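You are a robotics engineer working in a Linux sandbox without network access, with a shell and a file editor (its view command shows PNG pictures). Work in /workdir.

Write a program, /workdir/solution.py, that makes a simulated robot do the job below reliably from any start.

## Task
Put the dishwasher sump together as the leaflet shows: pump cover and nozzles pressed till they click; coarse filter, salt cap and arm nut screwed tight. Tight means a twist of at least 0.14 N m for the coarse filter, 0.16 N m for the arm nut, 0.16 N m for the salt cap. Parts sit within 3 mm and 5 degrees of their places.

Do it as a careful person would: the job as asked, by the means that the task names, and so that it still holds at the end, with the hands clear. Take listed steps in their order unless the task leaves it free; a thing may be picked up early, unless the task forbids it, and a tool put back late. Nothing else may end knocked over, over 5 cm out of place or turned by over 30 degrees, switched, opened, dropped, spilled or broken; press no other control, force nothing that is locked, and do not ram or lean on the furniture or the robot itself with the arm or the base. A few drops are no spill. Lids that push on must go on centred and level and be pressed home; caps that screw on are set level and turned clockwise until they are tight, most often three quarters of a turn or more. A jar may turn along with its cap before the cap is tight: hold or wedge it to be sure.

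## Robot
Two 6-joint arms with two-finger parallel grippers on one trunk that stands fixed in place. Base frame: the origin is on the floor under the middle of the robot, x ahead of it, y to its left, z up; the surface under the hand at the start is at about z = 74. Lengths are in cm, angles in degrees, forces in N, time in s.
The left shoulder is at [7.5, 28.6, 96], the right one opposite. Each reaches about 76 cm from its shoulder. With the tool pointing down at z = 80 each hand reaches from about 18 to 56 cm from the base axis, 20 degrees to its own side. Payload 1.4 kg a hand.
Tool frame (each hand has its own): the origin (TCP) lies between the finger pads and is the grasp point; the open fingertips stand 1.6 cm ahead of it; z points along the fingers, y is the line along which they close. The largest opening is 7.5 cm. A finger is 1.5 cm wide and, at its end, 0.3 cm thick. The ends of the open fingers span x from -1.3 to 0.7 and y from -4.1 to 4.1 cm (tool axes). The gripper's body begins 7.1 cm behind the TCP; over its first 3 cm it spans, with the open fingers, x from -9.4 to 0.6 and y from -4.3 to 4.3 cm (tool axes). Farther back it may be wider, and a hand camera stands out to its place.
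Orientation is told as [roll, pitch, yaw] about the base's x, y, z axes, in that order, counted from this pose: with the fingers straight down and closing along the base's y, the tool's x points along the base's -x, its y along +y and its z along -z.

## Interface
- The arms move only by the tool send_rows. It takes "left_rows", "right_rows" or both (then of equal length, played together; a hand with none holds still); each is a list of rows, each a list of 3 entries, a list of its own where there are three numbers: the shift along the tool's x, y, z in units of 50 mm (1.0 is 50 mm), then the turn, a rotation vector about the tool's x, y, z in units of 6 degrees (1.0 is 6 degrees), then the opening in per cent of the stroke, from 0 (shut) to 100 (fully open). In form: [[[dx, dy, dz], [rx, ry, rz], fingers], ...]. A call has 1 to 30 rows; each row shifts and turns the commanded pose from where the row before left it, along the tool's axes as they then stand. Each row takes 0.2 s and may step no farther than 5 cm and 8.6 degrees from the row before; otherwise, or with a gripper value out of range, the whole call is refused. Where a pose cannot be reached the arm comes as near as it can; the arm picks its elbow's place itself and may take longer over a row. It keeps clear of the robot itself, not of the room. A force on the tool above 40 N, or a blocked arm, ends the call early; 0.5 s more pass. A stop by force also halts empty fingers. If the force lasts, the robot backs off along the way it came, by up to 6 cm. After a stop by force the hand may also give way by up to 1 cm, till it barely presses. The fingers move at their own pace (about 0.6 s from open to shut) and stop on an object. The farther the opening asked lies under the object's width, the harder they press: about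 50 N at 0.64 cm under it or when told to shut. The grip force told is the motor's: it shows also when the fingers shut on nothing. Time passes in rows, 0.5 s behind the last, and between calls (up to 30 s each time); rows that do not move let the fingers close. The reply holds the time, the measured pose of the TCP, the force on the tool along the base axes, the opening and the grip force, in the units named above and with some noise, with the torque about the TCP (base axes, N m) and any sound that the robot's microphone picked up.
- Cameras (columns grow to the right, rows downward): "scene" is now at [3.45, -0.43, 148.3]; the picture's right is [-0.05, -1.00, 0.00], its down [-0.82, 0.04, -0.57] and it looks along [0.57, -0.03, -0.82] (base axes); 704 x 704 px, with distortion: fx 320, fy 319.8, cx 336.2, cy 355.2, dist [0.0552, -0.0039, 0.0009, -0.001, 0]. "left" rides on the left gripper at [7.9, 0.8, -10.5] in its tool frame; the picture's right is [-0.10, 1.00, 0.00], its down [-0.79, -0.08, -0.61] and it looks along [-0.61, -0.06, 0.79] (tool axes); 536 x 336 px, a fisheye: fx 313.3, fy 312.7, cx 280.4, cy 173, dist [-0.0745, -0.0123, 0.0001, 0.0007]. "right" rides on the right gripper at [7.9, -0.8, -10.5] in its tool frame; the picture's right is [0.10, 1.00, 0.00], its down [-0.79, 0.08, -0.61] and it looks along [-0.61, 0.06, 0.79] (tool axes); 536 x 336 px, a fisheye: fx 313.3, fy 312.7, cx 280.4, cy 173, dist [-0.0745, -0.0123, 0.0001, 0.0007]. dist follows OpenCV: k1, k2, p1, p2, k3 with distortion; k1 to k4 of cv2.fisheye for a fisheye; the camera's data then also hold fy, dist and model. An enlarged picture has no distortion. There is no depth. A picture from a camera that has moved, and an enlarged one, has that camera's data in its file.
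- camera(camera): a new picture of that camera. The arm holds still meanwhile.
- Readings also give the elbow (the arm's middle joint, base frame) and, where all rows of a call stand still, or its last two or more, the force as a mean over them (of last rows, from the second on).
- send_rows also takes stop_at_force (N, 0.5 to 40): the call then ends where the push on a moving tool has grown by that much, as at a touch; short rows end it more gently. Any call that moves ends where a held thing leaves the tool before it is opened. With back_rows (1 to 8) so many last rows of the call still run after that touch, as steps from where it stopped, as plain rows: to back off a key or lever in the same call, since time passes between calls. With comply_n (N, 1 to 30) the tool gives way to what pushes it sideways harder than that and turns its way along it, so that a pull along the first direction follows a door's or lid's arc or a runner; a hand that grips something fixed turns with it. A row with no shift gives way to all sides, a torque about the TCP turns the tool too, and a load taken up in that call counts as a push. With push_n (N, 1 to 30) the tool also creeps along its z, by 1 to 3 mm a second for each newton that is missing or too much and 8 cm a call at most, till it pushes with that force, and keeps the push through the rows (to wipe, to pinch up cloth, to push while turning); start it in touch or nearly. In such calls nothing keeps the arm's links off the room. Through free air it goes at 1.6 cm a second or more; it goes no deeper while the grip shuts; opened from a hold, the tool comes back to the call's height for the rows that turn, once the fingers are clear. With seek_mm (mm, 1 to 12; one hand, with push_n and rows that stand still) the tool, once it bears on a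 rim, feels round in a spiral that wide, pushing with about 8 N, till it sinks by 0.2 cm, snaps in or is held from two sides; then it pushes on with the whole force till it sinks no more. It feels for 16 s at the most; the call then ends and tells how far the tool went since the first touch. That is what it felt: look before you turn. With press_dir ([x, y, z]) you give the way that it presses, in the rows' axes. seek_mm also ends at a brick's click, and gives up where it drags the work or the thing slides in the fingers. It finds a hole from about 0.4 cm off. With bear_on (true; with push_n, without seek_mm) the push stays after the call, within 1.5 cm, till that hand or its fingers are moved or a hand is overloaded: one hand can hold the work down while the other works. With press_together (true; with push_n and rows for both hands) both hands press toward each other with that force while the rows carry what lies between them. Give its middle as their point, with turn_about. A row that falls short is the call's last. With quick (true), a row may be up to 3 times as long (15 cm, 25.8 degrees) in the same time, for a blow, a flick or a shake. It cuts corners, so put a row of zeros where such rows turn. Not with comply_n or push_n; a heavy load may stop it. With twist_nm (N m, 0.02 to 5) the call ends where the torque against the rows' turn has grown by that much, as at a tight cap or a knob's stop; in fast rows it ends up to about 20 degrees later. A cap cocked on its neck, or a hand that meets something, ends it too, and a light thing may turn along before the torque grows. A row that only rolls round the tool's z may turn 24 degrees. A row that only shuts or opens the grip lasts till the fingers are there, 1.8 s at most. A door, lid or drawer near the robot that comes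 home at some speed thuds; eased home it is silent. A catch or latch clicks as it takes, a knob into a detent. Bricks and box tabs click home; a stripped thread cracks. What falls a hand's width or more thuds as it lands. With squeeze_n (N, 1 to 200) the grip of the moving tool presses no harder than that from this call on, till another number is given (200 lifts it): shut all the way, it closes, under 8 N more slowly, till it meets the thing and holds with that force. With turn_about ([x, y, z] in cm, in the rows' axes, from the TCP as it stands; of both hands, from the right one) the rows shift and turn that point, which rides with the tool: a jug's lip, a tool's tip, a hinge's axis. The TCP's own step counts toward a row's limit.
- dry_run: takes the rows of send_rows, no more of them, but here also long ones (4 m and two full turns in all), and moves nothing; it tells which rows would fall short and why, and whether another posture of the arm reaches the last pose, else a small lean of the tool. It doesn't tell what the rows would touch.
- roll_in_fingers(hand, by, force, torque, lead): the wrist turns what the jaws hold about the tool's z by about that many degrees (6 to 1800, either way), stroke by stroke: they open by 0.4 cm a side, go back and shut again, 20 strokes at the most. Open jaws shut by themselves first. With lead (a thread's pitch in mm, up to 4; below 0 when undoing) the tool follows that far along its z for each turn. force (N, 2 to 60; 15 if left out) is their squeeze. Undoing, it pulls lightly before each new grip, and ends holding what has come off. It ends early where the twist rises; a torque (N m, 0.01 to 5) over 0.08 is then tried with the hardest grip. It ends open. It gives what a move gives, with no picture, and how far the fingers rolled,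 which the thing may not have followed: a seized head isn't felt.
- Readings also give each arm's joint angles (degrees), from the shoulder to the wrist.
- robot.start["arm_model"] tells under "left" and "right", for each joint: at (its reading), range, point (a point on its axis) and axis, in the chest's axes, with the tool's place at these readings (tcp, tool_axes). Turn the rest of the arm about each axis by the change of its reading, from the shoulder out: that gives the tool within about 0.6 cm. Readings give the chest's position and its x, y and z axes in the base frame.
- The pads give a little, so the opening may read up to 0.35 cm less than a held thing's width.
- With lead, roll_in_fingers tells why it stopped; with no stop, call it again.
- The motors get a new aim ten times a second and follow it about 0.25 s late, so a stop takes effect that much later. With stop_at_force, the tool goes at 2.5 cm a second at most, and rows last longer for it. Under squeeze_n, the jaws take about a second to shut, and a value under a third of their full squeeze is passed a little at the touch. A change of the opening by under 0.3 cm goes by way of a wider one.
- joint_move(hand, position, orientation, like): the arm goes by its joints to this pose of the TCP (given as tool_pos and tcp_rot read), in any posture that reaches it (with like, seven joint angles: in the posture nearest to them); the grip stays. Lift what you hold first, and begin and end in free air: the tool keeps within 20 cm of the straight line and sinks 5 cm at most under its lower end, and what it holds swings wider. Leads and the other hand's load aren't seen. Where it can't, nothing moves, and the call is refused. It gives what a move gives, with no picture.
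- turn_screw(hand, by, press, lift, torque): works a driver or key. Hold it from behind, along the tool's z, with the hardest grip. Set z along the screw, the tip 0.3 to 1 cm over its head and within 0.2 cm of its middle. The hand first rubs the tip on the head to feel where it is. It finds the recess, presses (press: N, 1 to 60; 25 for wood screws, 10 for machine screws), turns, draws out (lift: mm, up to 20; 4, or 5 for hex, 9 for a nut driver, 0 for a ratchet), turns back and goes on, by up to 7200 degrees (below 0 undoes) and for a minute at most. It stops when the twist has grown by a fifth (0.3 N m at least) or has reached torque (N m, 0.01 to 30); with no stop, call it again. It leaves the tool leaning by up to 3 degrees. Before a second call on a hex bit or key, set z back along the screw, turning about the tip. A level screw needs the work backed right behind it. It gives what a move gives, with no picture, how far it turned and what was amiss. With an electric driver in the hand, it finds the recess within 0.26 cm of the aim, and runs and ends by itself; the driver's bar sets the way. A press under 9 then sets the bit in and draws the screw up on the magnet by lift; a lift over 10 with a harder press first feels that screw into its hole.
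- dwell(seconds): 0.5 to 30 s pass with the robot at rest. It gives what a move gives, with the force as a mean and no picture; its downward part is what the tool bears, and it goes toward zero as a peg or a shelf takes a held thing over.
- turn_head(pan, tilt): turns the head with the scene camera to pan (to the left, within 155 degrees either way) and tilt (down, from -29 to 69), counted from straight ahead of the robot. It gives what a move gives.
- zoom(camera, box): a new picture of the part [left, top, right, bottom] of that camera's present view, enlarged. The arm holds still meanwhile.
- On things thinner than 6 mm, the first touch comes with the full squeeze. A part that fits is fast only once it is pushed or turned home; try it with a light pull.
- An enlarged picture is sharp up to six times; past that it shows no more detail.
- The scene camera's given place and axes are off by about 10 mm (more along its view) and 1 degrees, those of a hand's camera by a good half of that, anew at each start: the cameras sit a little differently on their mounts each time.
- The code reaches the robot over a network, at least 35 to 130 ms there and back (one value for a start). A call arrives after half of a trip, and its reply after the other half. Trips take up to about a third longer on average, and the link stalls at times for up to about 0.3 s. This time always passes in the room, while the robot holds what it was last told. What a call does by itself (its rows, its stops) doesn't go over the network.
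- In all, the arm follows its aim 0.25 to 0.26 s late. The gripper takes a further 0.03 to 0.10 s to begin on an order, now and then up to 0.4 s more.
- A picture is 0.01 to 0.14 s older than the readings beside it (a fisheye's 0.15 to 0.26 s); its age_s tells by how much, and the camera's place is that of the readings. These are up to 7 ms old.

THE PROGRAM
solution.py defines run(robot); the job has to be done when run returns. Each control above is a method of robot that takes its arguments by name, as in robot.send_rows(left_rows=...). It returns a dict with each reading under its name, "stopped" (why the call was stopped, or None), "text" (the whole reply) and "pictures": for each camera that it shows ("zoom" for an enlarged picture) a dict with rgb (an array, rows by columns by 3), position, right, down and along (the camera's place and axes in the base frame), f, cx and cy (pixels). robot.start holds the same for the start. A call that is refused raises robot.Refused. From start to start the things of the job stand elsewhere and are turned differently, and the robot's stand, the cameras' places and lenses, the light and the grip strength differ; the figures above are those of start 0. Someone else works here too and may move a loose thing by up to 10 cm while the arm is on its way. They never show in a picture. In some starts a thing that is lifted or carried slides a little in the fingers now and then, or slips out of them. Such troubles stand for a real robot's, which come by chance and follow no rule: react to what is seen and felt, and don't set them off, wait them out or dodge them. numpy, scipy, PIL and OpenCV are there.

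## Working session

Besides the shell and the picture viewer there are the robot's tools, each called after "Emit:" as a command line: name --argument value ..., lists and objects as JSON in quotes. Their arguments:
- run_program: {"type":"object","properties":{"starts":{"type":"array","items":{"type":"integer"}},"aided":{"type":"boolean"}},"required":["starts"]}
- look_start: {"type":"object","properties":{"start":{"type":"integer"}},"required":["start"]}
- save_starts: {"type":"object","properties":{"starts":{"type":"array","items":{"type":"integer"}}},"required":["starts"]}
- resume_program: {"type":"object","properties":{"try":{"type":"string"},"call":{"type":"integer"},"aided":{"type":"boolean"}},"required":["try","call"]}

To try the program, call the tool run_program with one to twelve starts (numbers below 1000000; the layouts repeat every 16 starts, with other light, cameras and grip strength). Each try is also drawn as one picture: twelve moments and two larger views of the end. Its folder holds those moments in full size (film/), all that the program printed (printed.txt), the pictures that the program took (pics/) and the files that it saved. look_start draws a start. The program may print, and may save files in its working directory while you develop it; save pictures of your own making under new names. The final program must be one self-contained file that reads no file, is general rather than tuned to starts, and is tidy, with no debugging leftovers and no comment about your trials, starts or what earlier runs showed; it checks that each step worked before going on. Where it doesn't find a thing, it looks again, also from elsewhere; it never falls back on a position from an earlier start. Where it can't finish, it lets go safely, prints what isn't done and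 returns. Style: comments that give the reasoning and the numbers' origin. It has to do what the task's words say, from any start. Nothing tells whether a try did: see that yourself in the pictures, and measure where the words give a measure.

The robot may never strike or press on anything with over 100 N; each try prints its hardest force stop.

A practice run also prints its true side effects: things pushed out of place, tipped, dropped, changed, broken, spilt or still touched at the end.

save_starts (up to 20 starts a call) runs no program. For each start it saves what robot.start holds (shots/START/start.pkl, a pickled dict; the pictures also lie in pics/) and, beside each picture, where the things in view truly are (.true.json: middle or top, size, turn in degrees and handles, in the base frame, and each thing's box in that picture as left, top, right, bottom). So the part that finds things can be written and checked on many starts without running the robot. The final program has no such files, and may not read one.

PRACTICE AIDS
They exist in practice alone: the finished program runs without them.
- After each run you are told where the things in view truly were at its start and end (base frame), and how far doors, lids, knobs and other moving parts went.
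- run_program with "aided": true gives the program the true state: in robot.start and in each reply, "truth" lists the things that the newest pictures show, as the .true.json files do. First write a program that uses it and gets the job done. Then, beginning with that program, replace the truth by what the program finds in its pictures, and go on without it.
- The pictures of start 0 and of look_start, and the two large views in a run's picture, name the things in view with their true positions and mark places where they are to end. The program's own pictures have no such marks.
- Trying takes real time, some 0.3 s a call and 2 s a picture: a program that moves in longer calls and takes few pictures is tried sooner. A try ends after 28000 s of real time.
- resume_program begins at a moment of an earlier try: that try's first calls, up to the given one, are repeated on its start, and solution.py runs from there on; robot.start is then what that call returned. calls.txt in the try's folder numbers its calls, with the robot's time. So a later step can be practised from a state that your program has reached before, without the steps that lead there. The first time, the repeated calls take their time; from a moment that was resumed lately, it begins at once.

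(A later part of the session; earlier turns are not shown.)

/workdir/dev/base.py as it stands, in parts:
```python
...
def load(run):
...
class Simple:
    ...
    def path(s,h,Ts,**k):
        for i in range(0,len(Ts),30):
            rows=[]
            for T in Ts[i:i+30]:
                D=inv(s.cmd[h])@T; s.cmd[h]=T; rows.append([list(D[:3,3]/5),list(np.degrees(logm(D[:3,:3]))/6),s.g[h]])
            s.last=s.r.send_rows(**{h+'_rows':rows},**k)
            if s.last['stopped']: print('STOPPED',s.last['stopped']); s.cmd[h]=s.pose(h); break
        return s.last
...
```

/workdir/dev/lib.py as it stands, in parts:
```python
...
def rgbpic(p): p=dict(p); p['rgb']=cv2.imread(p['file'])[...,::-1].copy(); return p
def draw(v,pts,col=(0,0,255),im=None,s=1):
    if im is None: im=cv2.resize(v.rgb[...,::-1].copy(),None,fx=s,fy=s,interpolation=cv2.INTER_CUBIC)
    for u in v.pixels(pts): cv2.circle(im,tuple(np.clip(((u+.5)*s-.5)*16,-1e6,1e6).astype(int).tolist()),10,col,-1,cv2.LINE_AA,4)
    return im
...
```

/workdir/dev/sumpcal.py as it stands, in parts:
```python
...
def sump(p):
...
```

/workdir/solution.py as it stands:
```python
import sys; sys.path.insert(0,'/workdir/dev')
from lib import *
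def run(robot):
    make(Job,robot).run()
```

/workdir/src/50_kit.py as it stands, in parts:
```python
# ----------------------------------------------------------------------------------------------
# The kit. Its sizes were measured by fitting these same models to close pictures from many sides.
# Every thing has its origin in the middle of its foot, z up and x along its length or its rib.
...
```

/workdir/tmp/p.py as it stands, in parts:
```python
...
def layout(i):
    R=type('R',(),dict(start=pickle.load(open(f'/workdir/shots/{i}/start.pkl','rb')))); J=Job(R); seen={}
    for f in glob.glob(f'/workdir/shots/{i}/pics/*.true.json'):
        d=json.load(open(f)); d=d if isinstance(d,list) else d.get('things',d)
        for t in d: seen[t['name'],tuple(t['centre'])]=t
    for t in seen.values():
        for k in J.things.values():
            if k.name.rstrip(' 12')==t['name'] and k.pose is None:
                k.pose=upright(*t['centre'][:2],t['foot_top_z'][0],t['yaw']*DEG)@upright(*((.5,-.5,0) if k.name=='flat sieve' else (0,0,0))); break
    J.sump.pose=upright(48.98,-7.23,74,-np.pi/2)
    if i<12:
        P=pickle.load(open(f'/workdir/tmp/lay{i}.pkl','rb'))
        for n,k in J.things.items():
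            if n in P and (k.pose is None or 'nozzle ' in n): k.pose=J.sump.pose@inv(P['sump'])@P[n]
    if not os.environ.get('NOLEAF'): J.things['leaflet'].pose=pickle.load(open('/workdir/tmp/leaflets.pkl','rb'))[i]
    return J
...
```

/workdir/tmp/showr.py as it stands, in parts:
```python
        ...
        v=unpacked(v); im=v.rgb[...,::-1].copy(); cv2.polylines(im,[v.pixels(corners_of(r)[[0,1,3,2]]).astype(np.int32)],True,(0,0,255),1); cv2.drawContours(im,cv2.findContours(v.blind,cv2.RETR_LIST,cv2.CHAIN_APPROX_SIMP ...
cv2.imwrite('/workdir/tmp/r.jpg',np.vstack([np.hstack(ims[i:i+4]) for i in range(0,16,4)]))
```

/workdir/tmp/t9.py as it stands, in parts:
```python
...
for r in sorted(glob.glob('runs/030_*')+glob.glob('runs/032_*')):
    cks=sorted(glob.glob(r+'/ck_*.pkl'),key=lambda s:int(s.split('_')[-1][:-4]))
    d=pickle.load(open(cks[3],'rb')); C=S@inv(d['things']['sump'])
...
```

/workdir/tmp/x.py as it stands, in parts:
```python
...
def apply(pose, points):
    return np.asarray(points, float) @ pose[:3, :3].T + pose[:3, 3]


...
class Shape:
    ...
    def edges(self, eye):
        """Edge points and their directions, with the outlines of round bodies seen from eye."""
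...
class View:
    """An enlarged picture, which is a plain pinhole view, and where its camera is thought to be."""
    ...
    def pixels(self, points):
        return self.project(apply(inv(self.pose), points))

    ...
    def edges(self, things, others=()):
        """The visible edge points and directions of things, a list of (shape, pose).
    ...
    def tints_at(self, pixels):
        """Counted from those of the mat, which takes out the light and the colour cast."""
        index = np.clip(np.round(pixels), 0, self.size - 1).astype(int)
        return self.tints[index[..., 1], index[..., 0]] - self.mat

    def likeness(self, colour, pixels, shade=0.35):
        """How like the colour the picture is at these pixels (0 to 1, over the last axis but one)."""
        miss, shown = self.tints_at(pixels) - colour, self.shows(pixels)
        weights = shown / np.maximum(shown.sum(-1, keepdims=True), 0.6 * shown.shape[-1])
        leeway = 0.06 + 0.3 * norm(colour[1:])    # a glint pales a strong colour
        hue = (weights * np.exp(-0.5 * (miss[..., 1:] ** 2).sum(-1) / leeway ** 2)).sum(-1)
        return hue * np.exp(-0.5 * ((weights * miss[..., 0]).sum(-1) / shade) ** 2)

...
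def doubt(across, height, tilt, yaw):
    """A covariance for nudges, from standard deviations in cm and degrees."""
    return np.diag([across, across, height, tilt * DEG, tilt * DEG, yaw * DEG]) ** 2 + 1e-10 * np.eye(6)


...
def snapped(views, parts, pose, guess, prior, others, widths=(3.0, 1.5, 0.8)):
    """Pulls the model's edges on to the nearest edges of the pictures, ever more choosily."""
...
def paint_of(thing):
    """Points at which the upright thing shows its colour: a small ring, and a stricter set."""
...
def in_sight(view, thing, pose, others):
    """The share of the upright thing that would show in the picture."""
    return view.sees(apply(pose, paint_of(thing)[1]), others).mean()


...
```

Emit:
run_program --starts '[2003,3001,3004,0,5,7]' --aided true

```text
start 2003: the program ran to its end; ended at 1979 s after 1143 calls; force stops 0; side effects: none; picture: runs/037_start2003/film.png
truly, at the start (base frame, cm): pump impeller middle [38.3, -30.4, 76.3], turned -84.0 degrees; valve ball middle [39.8, -45.5, 76.0], turned 6.0 degrees; flat sieve middle [38.2, 20.3, 76.0], turned -104.0 degrees; fine filter middle [60.7, 15.3, 77.0], turned -93.0 degrees; thrust ring middle [38.8, -35.8, 75.7], turned -84.0 degrees; nozzle arm middle [64.8, -34.7, 75.0], turned -86.0 degrees; pump cover middle [73.0, 21.4, 75.5], turned -105.0 degrees; coarse filter middle [56.6, 23.4, 77.6], turned -72.0 degrees; arm nut middle [39.3, -40.9, 76.0], turned -84.0 degrees; yellow nozzle middle [32.8, -40.7, 75.6], turned -84.0 degrees; green nozzle middle [31.8, -30.7, 75.6], turned -84.0 degrees; green nozzle middle [33.3, -45.7, 75.6], turned -84.0 degrees; yellow nozzle middle [32.3, -35.7, 75.6], turned -84.0 degrees; salt cap middle [66.6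, -51.8, 74.9], turned -72.0 degrees; sieve rest middle [38.5, 21.5, 74.7], turned -104.0 degrees; peg board middle [36.5, -37.8, 74.9], turned -84.0 degrees
truly, at the end (base frame, cm): pump impeller middle [51.2, 1.8, 76.2], turned -35.0 degrees; valve ball middle [45.4, 2.5, 76.5], turned 59.0 degrees; flat sieve middle [49.0, -4.0, 79.8], turned -90.0 degrees; fine filter middle [48.5, -4.6, 78.4], turned -114.0 degrees; thrust ring middle [50.8, -10.8, 83.4], turned -50.0 degrees; nozzle arm middle [50.8, -10.8, 84.8], turned -89.0 degrees; pump cover middle [51.2, 1.8, 77.3], turned -90.0 degrees; coarse filter middle [48.5, -4.5, 79.7], turned 20.0 degrees; arm nut middle [50.8, -10.8, 86.7], turned -15.0 degrees; yellow nozzle middle [51.0, -19.3, 85.4], turned -53.0 degrees; green nozzle middle [50.7, -6.0, 85.4], turned -5.0 degrees; green nozzle middle [50.9, -15.6, 85.4], turned -47.0 degrees; yellow nozzle middle [50.6, -2.3, 85.4], turned 17.0 degrees; salt cap middle [45.0, -17.8, 80.2], turned 149.0 degrees; marker ball middle [42.0, 55.0, 76.5], turned -90.0 degrees; brass thumb nut middle [44.5, 49.5, 75.7], turned -90.0 degrees
The sump is put together.

start 3001: the program ran to its end; ended at 1802 s after 1073 calls; force stops 0; side effects: none; picture: runs/037_start3001/film.png
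truly, at the start (base frame, cm): pump impeller middle [43.4, -33.8, 76.3], turned -108.0 degrees; valve ball middle [38.7, -48.3, 76.0], turned -18.0 degrees; flat sieve middle [39.1, 24.9, 76.0], turned -97.0 degrees; fine filter middle [63.0, 12.4, 77.0], turned -118.0 degrees; thrust ring middle [41.7, -39.0, 75.7], turned -108.0 degrees; nozzle arm middle [61.6, -36.0, 75.0], turned -82.0 degrees; pump cover middle [68.2, 34.1, 75.5], turned -80.0 degrees; coarse filter middle [58.5, 22.8, 77.6], turned -81.0 degrees; arm nut middle [40.1, -43.9, 76.0], turned -108.0 degrees; yellow nozzle middle [34.2, -41.1, 75.6], turned -108.0 degrees; green nozzle middle [37.3, -31.6, 75.6], turned -108.0 degrees; green nozzle middle [32.7, -45.8, 75.6], turned -108.0 degrees; yellow nozzle middle [35.7, -36.3, 75.6], turned -108.0 degrees; salt cap middle [68.6, -50.9, 74.9], turned -79.0 degrees; sieve rest middle [39.3, 26.1, 74.7], turned -97.0 degrees; peg board middle [38.8, -39.9, 74.9], turned -108.0 degrees
truly, at the end (base frame, cm): pump impeller middle [51.2, 1.8, 76.2], turned -58.0 degrees; valve ball middle [45.4, 2.5, 76.5], turned 26.0 degrees; flat sieve middle [49.0, -4.0, 79.8], turned -90.0 degrees; fine filter middle [48.5, -4.5, 78.4], turned -139.0 degrees; thrust ring middle [50.8, -10.8, 83.4], turned -81.0 degrees; nozzle arm middle [50.8, -10.8, 84.8], turned -91.0 degrees; pump cover middle [51.2, 1.8, 77.3], turned -92.0 degrees; coarse filter middle [48.5, -4.5, 79.7], turned 79.0 degrees; arm nut middle [50.8, -10.8, 86.7], turned -38.0 degrees; yellow nozzle middle [50.7, -19.3, 85.4], turned -80.0 degrees; green nozzle middle [50.9, -6.0, 85.4], turned -82.0 degrees; green nozzle middle [50.8, -15.6, 85.4], turned -66.0 degrees; yellow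 nozzle middle [50.9, -2.3, 85.4], turned -42.0 degrees; salt cap middle [45.0, -17.8, 80.2], turned -161.0 degrees; marker ball middle [42.0, 55.0, 76.5], turned -90.0 degrees; brass thumb nut middle [44.5, 49.5, 75.7], turned -90.0 degrees
The sump is put together.

start 3004: the program ran to its end; ended at 1977 s after 1119 calls; force stops 0; side effects: none; picture: runs/037_start3004/film.png
truly, at the start (base frame, cm): pump impeller middle [51.4, -31.0, 76.3], turned -113.0 degrees; valve ball middle [45.4, -44.9, 76.0], turned -23.0 degrees; flat sieve middle [40.2, 26.2, 76.0], turned -62.0 degrees; fine filter middle [59.7, 14.9, 77.0], turned -58.0 degrees; thrust ring middle [49.2, -35.9, 75.7], turned -113.0 degrees; nozzle arm middle [59.5, -37.0, 75.0], turned -90.0 degrees; pump cover middle [66.0, 28.6, 75.5], turned -64.0 degrees; coarse filter middle [72.8, 12.5, 77.6], turned -80.0 degrees; arm nut middle [47.2, -40.7, 76.0], turned -113.0 degrees; yellow nozzle middle [41.6, -37.3, 75.6], turned -113.0 degrees; green nozzle middle [45.5, -28.1, 75.6], turned -113.0 degrees; green nozzle middle [39.6, -41.9, 75.6], turned -113.0 degrees; yellow nozzle middle [43.5, -32.7, 75.6], turned -113.0 degrees; salt cap middle [69.2, -53.2, 74.9], turned -91.0 degrees; sieve rest middle [39.6, 27.3, 74.7], turned -62.0 degrees; peg board middle [46.2, -36.6, 74.9], turned -113.0 degrees
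truly, at the end (base frame, cm): pump impeller middle [51.2, 1.8, 76.2], turned -74.0 degrees; valve ball middle [45.4, 2.5, 76.5], turned 23.0 degrees; flat sieve middle [49.1, -4.0, 79.8], turned -90.0 degrees; fine filter middle [48.6, -4.5, 78.4], turned -78.0 degrees; thrust ring middle [50.8, -10.8, 83.4], turned -84.0 degrees; nozzle arm middle [50.8, -10.8, 84.8], turned -90.0 degrees; coarse filter middle [48.5, -4.5, 79.7], turned 80.0 degrees; arm nut middle [50.8, -10.8, 86.7], turned -44.0 degrees; yellow nozzle middle [50.8, -19.3, 85.4], turned -94.0 degrees; green nozzle middle [50.8, -6.0, 85.4], turned -97.0 degrees; green nozzle middle [50.8, -15.6, 85.4], turned -77.0 degrees; yellow nozzle middle [50.8, -2.3, 85.4], turned -75.0 degrees; salt cap middle [45.0, -17.8, 80.2], turned -171.0 degrees; marker ball middle [42.0, 55.0, 76.5], turned -90.0 degrees; brass thumb nut middle [44.5, 49.5, 75.7], turned -90.0 degrees; marker ball middle [42.0, 60.0, 76.5], turned -90.0 degrees
The sump is put together.

start 0: the program ran to its end; ended at 1802 s after 943 calls; force stops 0; side effects: none; picture: runs/037_start0/film.png
truly, at the start (base frame, cm): pump impeller middle [50.5, -33.1, 76.3], turned -122.0 degrees; valve ball middle [42.4, -45.9, 76.0], turned -32.0 degrees; flat sieve middle [38.6, 21.3, 76.0], turned -75.0 degrees; fine filter middle [61.1, 14.2, 77.0], turned -69.0 degrees; thrust ring middle [47.6, -37.7, 75.7], turned -122.0 degrees; nozzle arm middle [61.9, -36.5, 75.0], turned -97.0 degrees; pump cover middle [54.2, 32.6, 75.5], turned -100.0 degrees; coarse filter middle [69.3, 22.9, 77.6], turned -91.0 degrees; arm nut middle [44.9, -42.1, 76.0], turned -122.0 degrees; yellow nozzle middle [39.8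, -37.8, 75.6], turned -122.0 degrees; green nozzle middle [45.2, -29.4, 75.6], turned -122.0 degrees; green nozzle middle [37.2, -42.0, 75.6], turned -122.0 degrees; yellow nozzle middle [42.5, -33.6, 75.6], turned -122.0 degrees; salt cap middle [69.5, -41.3, 74.9], turned -96.0 degrees; sieve rest middle [38.3, 22.5, 74.7], turned -75.0 degrees; peg board middle [44.6, -37.8, 74.9], turned -122.0 degrees
truly, at the end (base frame, cm): pump impeller middle [51.2, 1.8, 76.2], turned -80.0 degrees; valve ball middle [45.4, 2.5, 76.5], turned -1.0 degrees; flat sieve middle [49.0, -4.1, 79.8], turned -90.0 degrees; fine filter middle [48.5, -4.5, 78.4], turned -130.0 degrees; thrust ring middle [50.8, -10.8, 83.4], turned -80.0 degrees; nozzle arm middle [50.8, -10.8, 84.8], turned -88.0 degrees; pump cover middle [51.2, 1.8, 77.3], turned -91.0 degrees; coarse filter middle [48.5, -4.5, 79.7], turned 80.0 degrees; arm nut middle [50.8, -10.8, 86.7], turned -44.0 degrees; yellow nozzle middle [51.1, -19.3, 85.4], turned -102.0 degrees; green nozzle middle [51.0, -15.6, 85.4], turned -102.0 degrees; green nozzle middle [50.6, -6.0, 85.4], turned -74.0 degrees; yellow nozzle middle [50.5, -2.3, 85.4], turned -83.0 degrees; salt cap middle [45.0, -17.8, 80.2], turned 144.0 degrees; marker ball middle [42.0, 55.0, 76.5], turned -90.0 degrees; brass thumb nut middle [44.5, 49.5, 75.7], turned -90.0 degrees
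Setback: the fine filter is not where it was.
The sump is put together.

start 5: the program ran to its end; ended at 1818 s after 966 calls; force stops 0; side effects: none; picture: runs/037_start5/film.png
truly, at the start (base frame, cm): pump impeller middle [42.2, -33.9, 76.3], turned -57.0 degrees; valve ball middle [50.5, -46.6, 76.0], turned 33.0 degrees; flat sieve middle [39.5, 25.2, 76.0], turned -58.0 degrees; fine filter middle [56.8, 11.6, 77.0], turned -102.0 degrees; thrust ring middle [45.2, -38.4, 75.7], turned -57.0 degrees; nozzle arm middle [59.9, -36.6, 75.0], turned -92.0 degrees; pump cover middle [74.9, 29.5, 75.5], turned -105.0 degrees; coarse filter middle [70.5, 15.8, 77.6], turned -114.0 degrees; arm nut middle [48.0, -42.8, 76.0], turned -57.0 degrees; yellow nozzle middle [42.0, -45.5, 75.6], turned -57.0 degrees; green nozzle middle [36.6, -37.1, 75.6], turned -57.0 degrees; green nozzle middle [44.8, -49.7, 75.6], turned -57.0 degrees; yellow nozzle middle [39.3, -41.3, 75.6], turned -57.0 degrees; salt cap middle [67.5, -49.0, 74.9], turned -124.0 degrees; sieve rest middle [38.8, 26.2, 74.7], turned -58.0 degrees; peg board middle [44.0, -41.3, 74.9], turned -57.0 degrees
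truly, at the end (base frame, cm): pump impeller middle [51.2, 1.8, 76.2], turned -19.0 degrees; valve ball middle [45.4, 2.5, 76.5], turned 70.0 degrees; flat sieve middle [49.0, -4.0, 79.8], turned -90.0 degrees; fine filter middle [48.6, -4.6, 78.4], turned -112.0 degrees; thrust ring middle [50.8, -10.8, 83.4], turned -15.0 degrees; nozzle arm middle [50.8, -10.8, 84.8], turned -88.0 degrees; coarse filter middle [48.5, -4.5, 79.7], turned 79.0 degrees; arm nut middle [50.8, -10.8, 86.7], turned 13.0 degrees; yellow nozzle middle [50.5, -2.3, 85.4], turned -6.0 degrees; green nozzle middle [50.9, -15.6, 85.4], turned -31.0 degrees; green nozzle middle [50.7, -6.0, 85.4], turned -4.0 degrees; yellow nozzle middle [51.0, -19.3, 85.4], turned -27.0 degrees; salt cap middle [45.0, -17.8, 80.2], turned 116.0 degrees; marker ball middle [42.0, 55.0, 76.5], turned -90.0 degrees; brass thumb nut middle [44.5, 49.5, 75.7], turned -90.0 degrees; marker ball middle [42.0, 60.0, 76.5], turned -90.0 degrees
The sump is put together.

start 7: the program ran to its end; ended at 1797 s after 929 calls; force stops 0; side effects: none; picture: runs/037_start7/film.png
truly, at the start (base frame, cm): pump impeller middle [44.4, -32.5, 76.3], turned -101.0 degrees; valve ball middle [41.5, -47.5, 76.0], turned -11.0 degrees; flat sieve middle [41.9, 24.2, 76.0], turned -98.0 degrees; fine filter middle [64.7, 9.9, 77.0], turned -61.0 degrees; thrust ring middle [43.4, -37.8, 75.7], turned -101.0 degrees; nozzle arm middle [62.3, -32.5, 75.0], turned -98.0 degrees; pump cover middle [59.8, 31.8, 75.5], turned -108.0 degrees; coarse filter middle [56.4, 23.1, 77.6], turned -126.0 degrees; arm nut middle [42.4, -42.9, 76.0], turned -101.0 degrees; yellow nozzle middle [36.2,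 -40.8, 75.6], turned -101.0 degrees; green nozzle middle [38.1, -31.0, 75.6], turned -101.0 degrees; green nozzle middle [35.2, -45.7, 75.6], turned -101.0 degrees; yellow nozzle middle [37.1, -35.9, 75.6], turned -101.0 degrees; salt cap middle [65.0, -50.3, 74.9], turned -100.0 degrees; peg board middle [40.6, -39.1, 74.9], turned -101.0 degrees; sieve rest middle [42.0, 25.5, 74.7], turned -98.0 degrees
truly, at the end (base frame, cm): pump impeller middle [51.2, 1.8, 76.2], turned -72.0 degrees; valve ball middle [45.4, 2.5, 76.5], turned 31.0 degrees; flat sieve middle [49.0, -4.1, 79.8], turned -90.0 degrees; fine filter middle [48.6, -4.5, 78.4], turned -81.0 degrees; thrust ring middle [50.8, -10.8, 83.4], turned -70.0 degrees; nozzle arm middle [50.8, -10.8, 84.8], turned -90.0 degrees; coarse filter middle [48.5, -4.5, 79.7], turned 80.0 degrees; arm nut middle [50.8, -10.8, 86.7], turned -30.0 degrees; yellow nozzle middle [50.7, -2.3, 85.4], turned -41.0 degrees; green nozzle middle [50.8, -6.0, 85.4], turned -77.0 degrees; green nozzle middle [50.9, -15.6, 85.4], turned -56.0 degrees; yellow nozzle middle [50.9, -19.3, 85.4], turned -81.0 degrees; salt cap middle [45.0, -17.8, 80.2], turned 151.0 degrees; marker ball middle [42.0, 55.0, 76.5], turned -90.0 degrees; brass thumb nut middle [44.5, 49.5, 75.7], turned -90.0 degrees; marker ball middle [42.0, 60.0, 76.5], turned -90.0 degrees
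The sump is put together.
```

```bash
cd /workdir; python dev/build.py tmp/sol_037.py; rm -rf tmp/src_037; cp -r src tmp/src_037; for r in runs/037_*; do echo == $r; grep -E "survey: sought \['|FOUND|MISHAP|^SUMP|^leaflet" $r/notes.txt | cut -c1-150; grep standing $r/notes.txt | awk '{o=""; for(i=2;i<=NF;i++){ if($i ~ /^[01]\.[0-9][0-9]\[/){o=o substr($i,3,2); break} else o=o substr($i,1,3)}; printf "%s ", o}'; echo; tail -1 $r/notes.txt; done; cat dev/drop.py
```

```text
unused []
undefined ['trouble']
long [] 2271 lines
== runs/037_start0
SUMP [49.07 -7.75 74.  ] -90.361
leaflet [(np.float64(0.36), array([ 75., -10.]), -78), (np.float64(0.35), array([ 85., -13.]), -84), (np.float64(0.29), array([ 79., -10.]), -94)]
survey: sought ['peg board', 'flat sieve', 'fine filter', 'coarse filter', 'nozzle arm', 'pump cover', 'salt cap', 'pump impeller', 'arm nut', 'valve 
MISHAP the fine filter is not where it was 169
survey: sought ['fine filter']
pegboa98 flasie84 finfil83 coafil78 nozarm91 pumcov81 salcap66 pumimp85 armnut88 valbal98 thrrin92 grenoz181 grenoz280 yelnoz189 yelnoz287 finfil83 
CK 942 end t=2092 cpu=395 sim=0
== runs/037_start2003
SUMP [49.13 -5.86 74.  ] -89.312
leaflet [(np.float64(0.77), array([81., -9.]), -99), (np.float64(0.66), array([82., -1.]), -99), (np.float64(0.64), array([ 81., -10.]), -99)]
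survey: sought ['peg board', 'flat sieve', 'fine filter', 'coarse filter', 'nozzle arm', 'pump cover', 'salt cap', 'pump impeller', 'arm nut', 'valve 
pegboa98 flasie77 finfil69 coafil75 nozarm77 pumcov64 salcap73 pumimp83 armnut81 valbal96 thrrin87 grenoz176 grenoz271 yelnoz179 yelnoz269 pumcov72 
CK 1142 end t=2357 cpu=411 sim=0
== runs/037_start3001
SUMP [49.06 -7.31 74.  ] -90.285
leaflet [(np.float64(0.91), array([ 81., -12.]), -95), (np.float64(0.85), array([ 83., -14.]), -95), (np.float64(0.7), array([ 81., -13.]), -94)]
survey: sought ['peg board', 'flat sieve', 'fine filter', 'coarse filter', 'nozzle arm', 'pump cover', 'salt cap', 'pump impeller', 'arm nut', 'valve 
pegboa91 flasie79 finfil71 coafil75 nozarm77 pumcov51 salcap76 pumimp87 armnut87 valbal95 thrrin87 grenoz181 grenoz275 yelnoz186 yelnoz283 pumcov72 
CK 1072 end t=2107 cpu=395 sim=0
== runs/037_start3004
SUMP [49.07 -7.42 74.  ] -90.202
leaflet [(np.float64(0.89), array([ 71., -20.]), -93), (np.float64(0.82), array([ 69., -17.]), -91), (np.float64(0.75), array([ 71., -20.]), -92)]
survey: sought ['peg board', 'flat sieve', 'fine filter', 'coarse filter', 'nozzle arm', 'pump cover', 'salt cap', 'pump impeller', 'arm nut', 'valve 
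pegboa94 flasie73 finfil73 coafil75 nozarm68 pumcov68 salcap72 pumimp73 armnut80 valbal92 thrrin78 grenoz162 grenoz251 yelnoz168 yelnoz263 
CK 1118 end t=2333 cpu=420 sim=0
== runs/037_start5
SUMP [49.3  -6.76 74.  ] -89.852
leaflet [(np.float64(0.72), array([ 76., -14.]), -79), (np.float64(0.35), array([ 74., -15.]), -70), (np.float64(0.31), array([ 70., -15.]), -61)]
survey: sought ['peg board', 'flat sieve', 'fine filter', 'coarse filter', 'nozzle arm', 'pump cover', 'salt cap', 'pump impeller', 'arm nut', 'valve 
pegboa93 flasie84 finfil80 coafil79 nozarm93 pumcov78 salcap80 pumimp86 armnut93 valbal99 thrrin88 grenoz180 grenoz277 yelnoz183 yelnoz283 
CK 965 end t=2186 cpu=412 sim=0
== runs/037_start7
SUMP [49.33 -6.4  74.  ] -89.508
leaflet [(np.float64(0.54), array([80.,  4.]), -82), (np.float64(0.37), array([86., -4.]), -89), (np.float64(0.35), array([81., -0.]), -79)]
survey: sought ['peg board', 'flat sieve', 'fine filter', 'coarse filter', 'nozzle arm', 'pump cover', 'salt cap', 'pump impeller', 'arm nut', 'valve 
pegboa93 flasie86 finfil83 coafil80 nozarm92 pumcov80 salcap75 pumimp89 armnut93 valbal98 thrrin91 grenoz181 grenoz280 yelnoz189 yelnoz286 
CK 928 end t=1974 cpu=370 sim=0
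import sys; sys.path.insert(0,'/workdir/dev')
from lib import *
import lib,traceback
N=['green nozzle 1','yellow nozzle 1','green nozzle 2','yellow nozzle 2']
SETS=[(0,['valve ball','pump impeller','pump cover']),(0,['pump impeller','pump cover','valve ball']),(1,['thrust ring','salt cap']),(1,['salt cap','thrust ring']),
      (1,['nozzle arm','arm nut','thrust ring']),(1,N[:2]),(1,N[1:3]),(1,['arm nut','nozzle arm','salt cap'])]
def run(robot,sets=SETS,reps=3,limit=1100):
    J=make(Job,robot); R=J.robot; lib.ATTEMPTS=4; lib.LOOKOUTS[:]=lib.LOOKOUTS[:6]
    key=lambda T:{t['name']:t['centre'] for t in T if 'nozzle' not in t['name'] and 'marker' not in t['name']}; me=key(robot.start['truth'])
    k=max(range(16),key=lambda i:sum(me.get(n)==c for n,c in key(json.load(open(f'/workdir/shots/{i}/pics/000_scene.true.json'))['things']).items()))
    rng=np.random.default_rng(int(time.time())+k); armed=[0]
    def send_rows(**kw):
        raw=Logged.__getattr__(R,'send_rows')
        if not armed[0]: return raw(**kw)
        armed[0]=0; key=[x for x in kw if 'rows' in x][0]; rows=kw[key]; j=rng.integers(1,len(rows)); w=J.arms[key[:-5]].width
        raw(**{key:rows[:j]+[[a,b,min(100,(w+.8)/.075)] for a,b,_ in rows[j:j+2]]})
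        return dict(raw(**{key:[[[0,0,0],[0,0,0],0]]}),stopped='DROP')
    R.__dict__['send_rows']=send_rows
    J.begin(); sieve,parts=sets[k%len(sets)]
    if sieve: J.persist(lambda:J.fit(STEPS[3]))
    so=J.seat_of
    J.seat_of=lambda step,like=None: so(step if step.mate=='sump' else step._replace(mate='sump',place=(SPINDLE[0]+step.place[0],SPINDLE[1],10.4)),like)
    for name in parts:
        step=next(s for s in STEPS if s.part==name); th=J.things[name]
        for i in range(reps+1):
            got=[]
            def task(): J.locate(th); got[:]=J.bring(step)
            n=R.n
            try: ok=J.persist(task)
            except Exception: traceback.print_exc(limit=-2); ok=False
            if not ok: print('FAILED',name,n,R.n); J.persist(J.clear_hands); break
            arm,seat=got; print('got',name,R.n-n,'tilt %d/%s'%(tilt_of(arm.held)/DEG,[t[2] for t in truth(R.last,th)]))
            if i==reps or time.time()-J.t0>limit: J.persist(J.clear_hands); break
            armed[0]=1; th.tried=()
            try: J.travel(arm, shifted(seat, UP * (step.gates[0] + 2.6)) @ inv(arm.hold))
            except Mishap: pass
            th.pose=arm.held; P=th.pose; J.persist(J.clear_hands); R.camera(camera='scene'); Q,th.pose=th.pose,P
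            T=[(t[0],t[2]) for t in truth(R.last,th)]; th.pose=Q; print('drop',R.n,*T); note('DROPPED',R.n,name,T)
        if time.time()-J.t0>limit: break
```

View /workdir/runs/037_start2003/film.png

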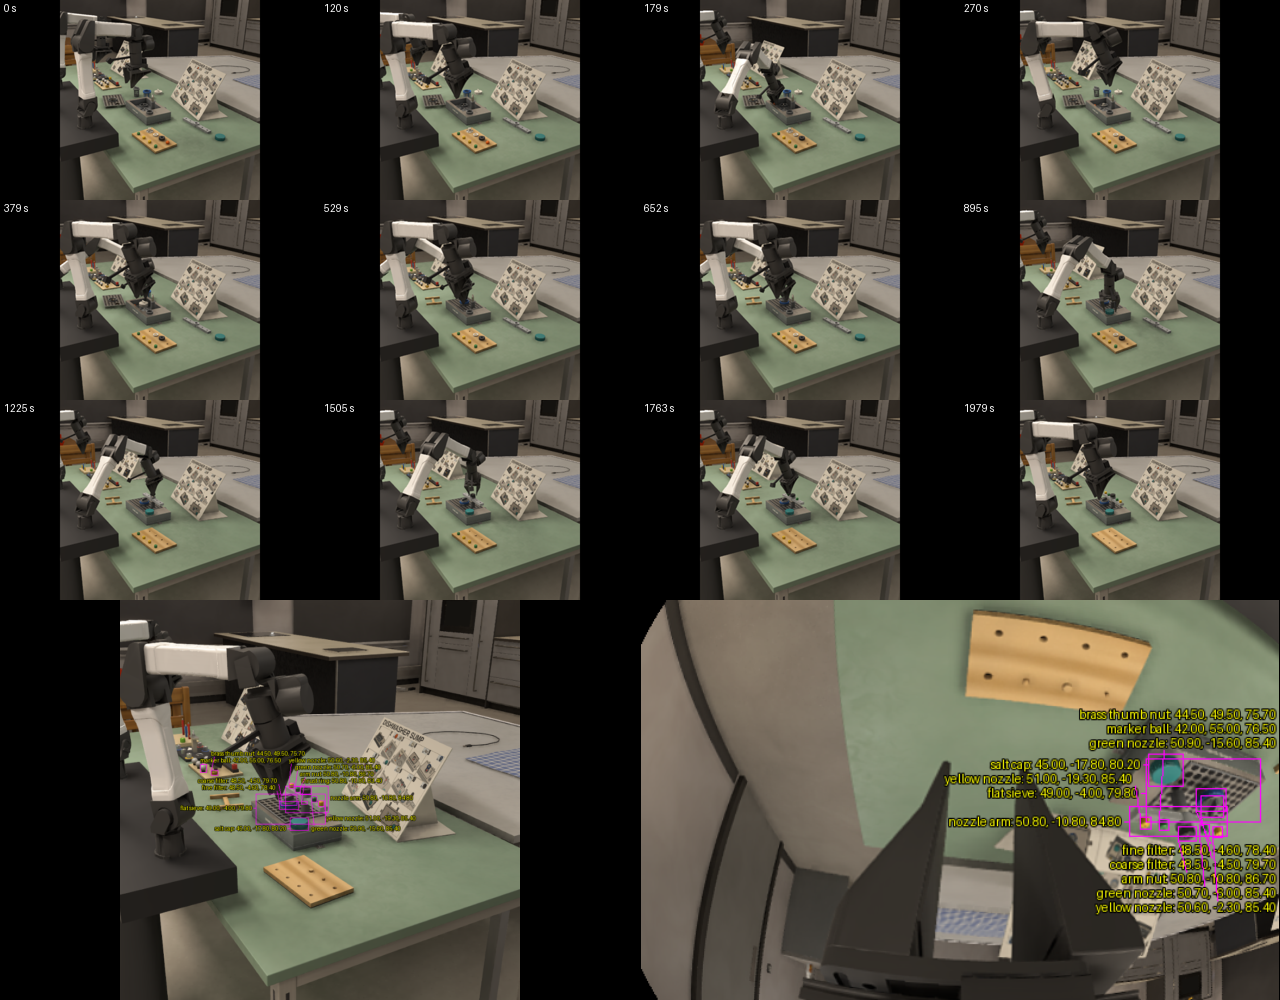

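```bash
cd /workdir; grep -n "def leaflet_shape" -A16 src/50_kit.py; cat > tmp/lf.py <<'E'
import sys; sys.path.insert(0,'/workdir/tmp')
from p import *
ims=[]
for n in (0,5,7):
    run=f'runs/037_start{n}'; L=load(run); ck=sorted(glob.glob(run+'/ck_*.pkl'),key=lambda f:int(f.split('_')[-1][:-4]))[0]; N=int(ck.split('_')[-1][:-4]); d=pickle.load(open(ck,'rb'))
    p=[e for e in L if e[0]<=N and e[1]=='zoom' and e[2]['camera']=='scene'][-1]
    v=View(rgbpic(p[3]['pictures']['zoom']),d['eye']); T=layout(n); k=T.things['leaflet']; P=d['things']['sump']@inv(T.sump.pose)@k.pose
    fit=snapped([v],[(k.shape,np.eye(4))],P,P,doubt(.4,.02,.2,6),[]); pts=apply(fit.pose,paint_of(k)[1])
    print(n,p[2],v.f,fit.quality,v.likeness(k.colour,v.pixels(pts)),in_sight(v,k,fit.pose,[]),v.tints_at(v.pixels(pts)).mean(0),len(pts),v.mat)
    im=draw(v,v.edges([(k.shape,fit.pose)])[0]); ims.append(draw(v,pts,(0,255,255),im))
cv2.imwrite('tmp/r.jpg',np.hstack(ims))
E
python tmp/lf.py
```

```text
33:def leaflet_shape():
34-    """An A3 sheet that leans back at 60 degrees; a flight of steps stands in for it and its prop."""
35-    shape = Shape(0.5).lines((-21, -7.4, 0.4), (21, -7.4, 0.4), (21, 7.4, 26.3), (-21, 7.4, 26.3), (-21, -7.4, 0.4))
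36-    for share in np.arange(1, 9) / 8:
37-        shape.block(-20.5, 20.5, 14.8 * share - 8.8, 8, 0, 26 * share)
38-    return shape
39-
40-
41-def sieve_shape():
42-    """The sieve's origin is in its collar. Its dots are the best edges that it has."""
43-    shape = Shape(0.25).block(-10.6, 9.6, -6.1, 7.1, 0, 0.17)
44-    shape.rectangle(-10.57, 9.57, -6.06, 7.06, 0.35).rectangle(-10.18, 9.18, -5.67, 6.7, 0.35)
45-    shape.lathe([(2.92, 0.18), (2.92, 1.2), (2.64, 1.2), (2.64, 0.18)], faint=(0, 3))
46-    for x, y in itertools.product(2 * np.arange(9) - 8.32, 2 * np.arange(5) - 3.07):
47-        if np.hypot(x, y) > 3.6 and np.hypot(x - 6.3, y - 2.3) > 2.3:
48-            shape.circle(0.75, 0.18, (x, y))
49-    return shape.circle(1.4, 0.18, np.subtract(SPINDLE, STUD))
0 {'camera': 'scene', 'box': [143, 76, 496, 429]} 650.7 0.8561038725789774 0.41714036773979063 1.0 [0.1  0.01 0.  ] 2 [ 4.88  0.06 -0.1 ]
5 {'camera': 'scene', 'box': [143, 86, 493, 436]} 654.8 0.8093820686279738 0.4099605814047278 1.0 [0.22 0.   0.  ] 2 [ 5.18  0.04 -0.13]
7 {'camera': 'scene', 'box': [144, 89, 488, 433]} 635.7 0.6696892565885983 0.4686766589822855 1.0 [ 0.16  0.02 -0.  ] 2 [ 4.87  0.05 -0.07]
```

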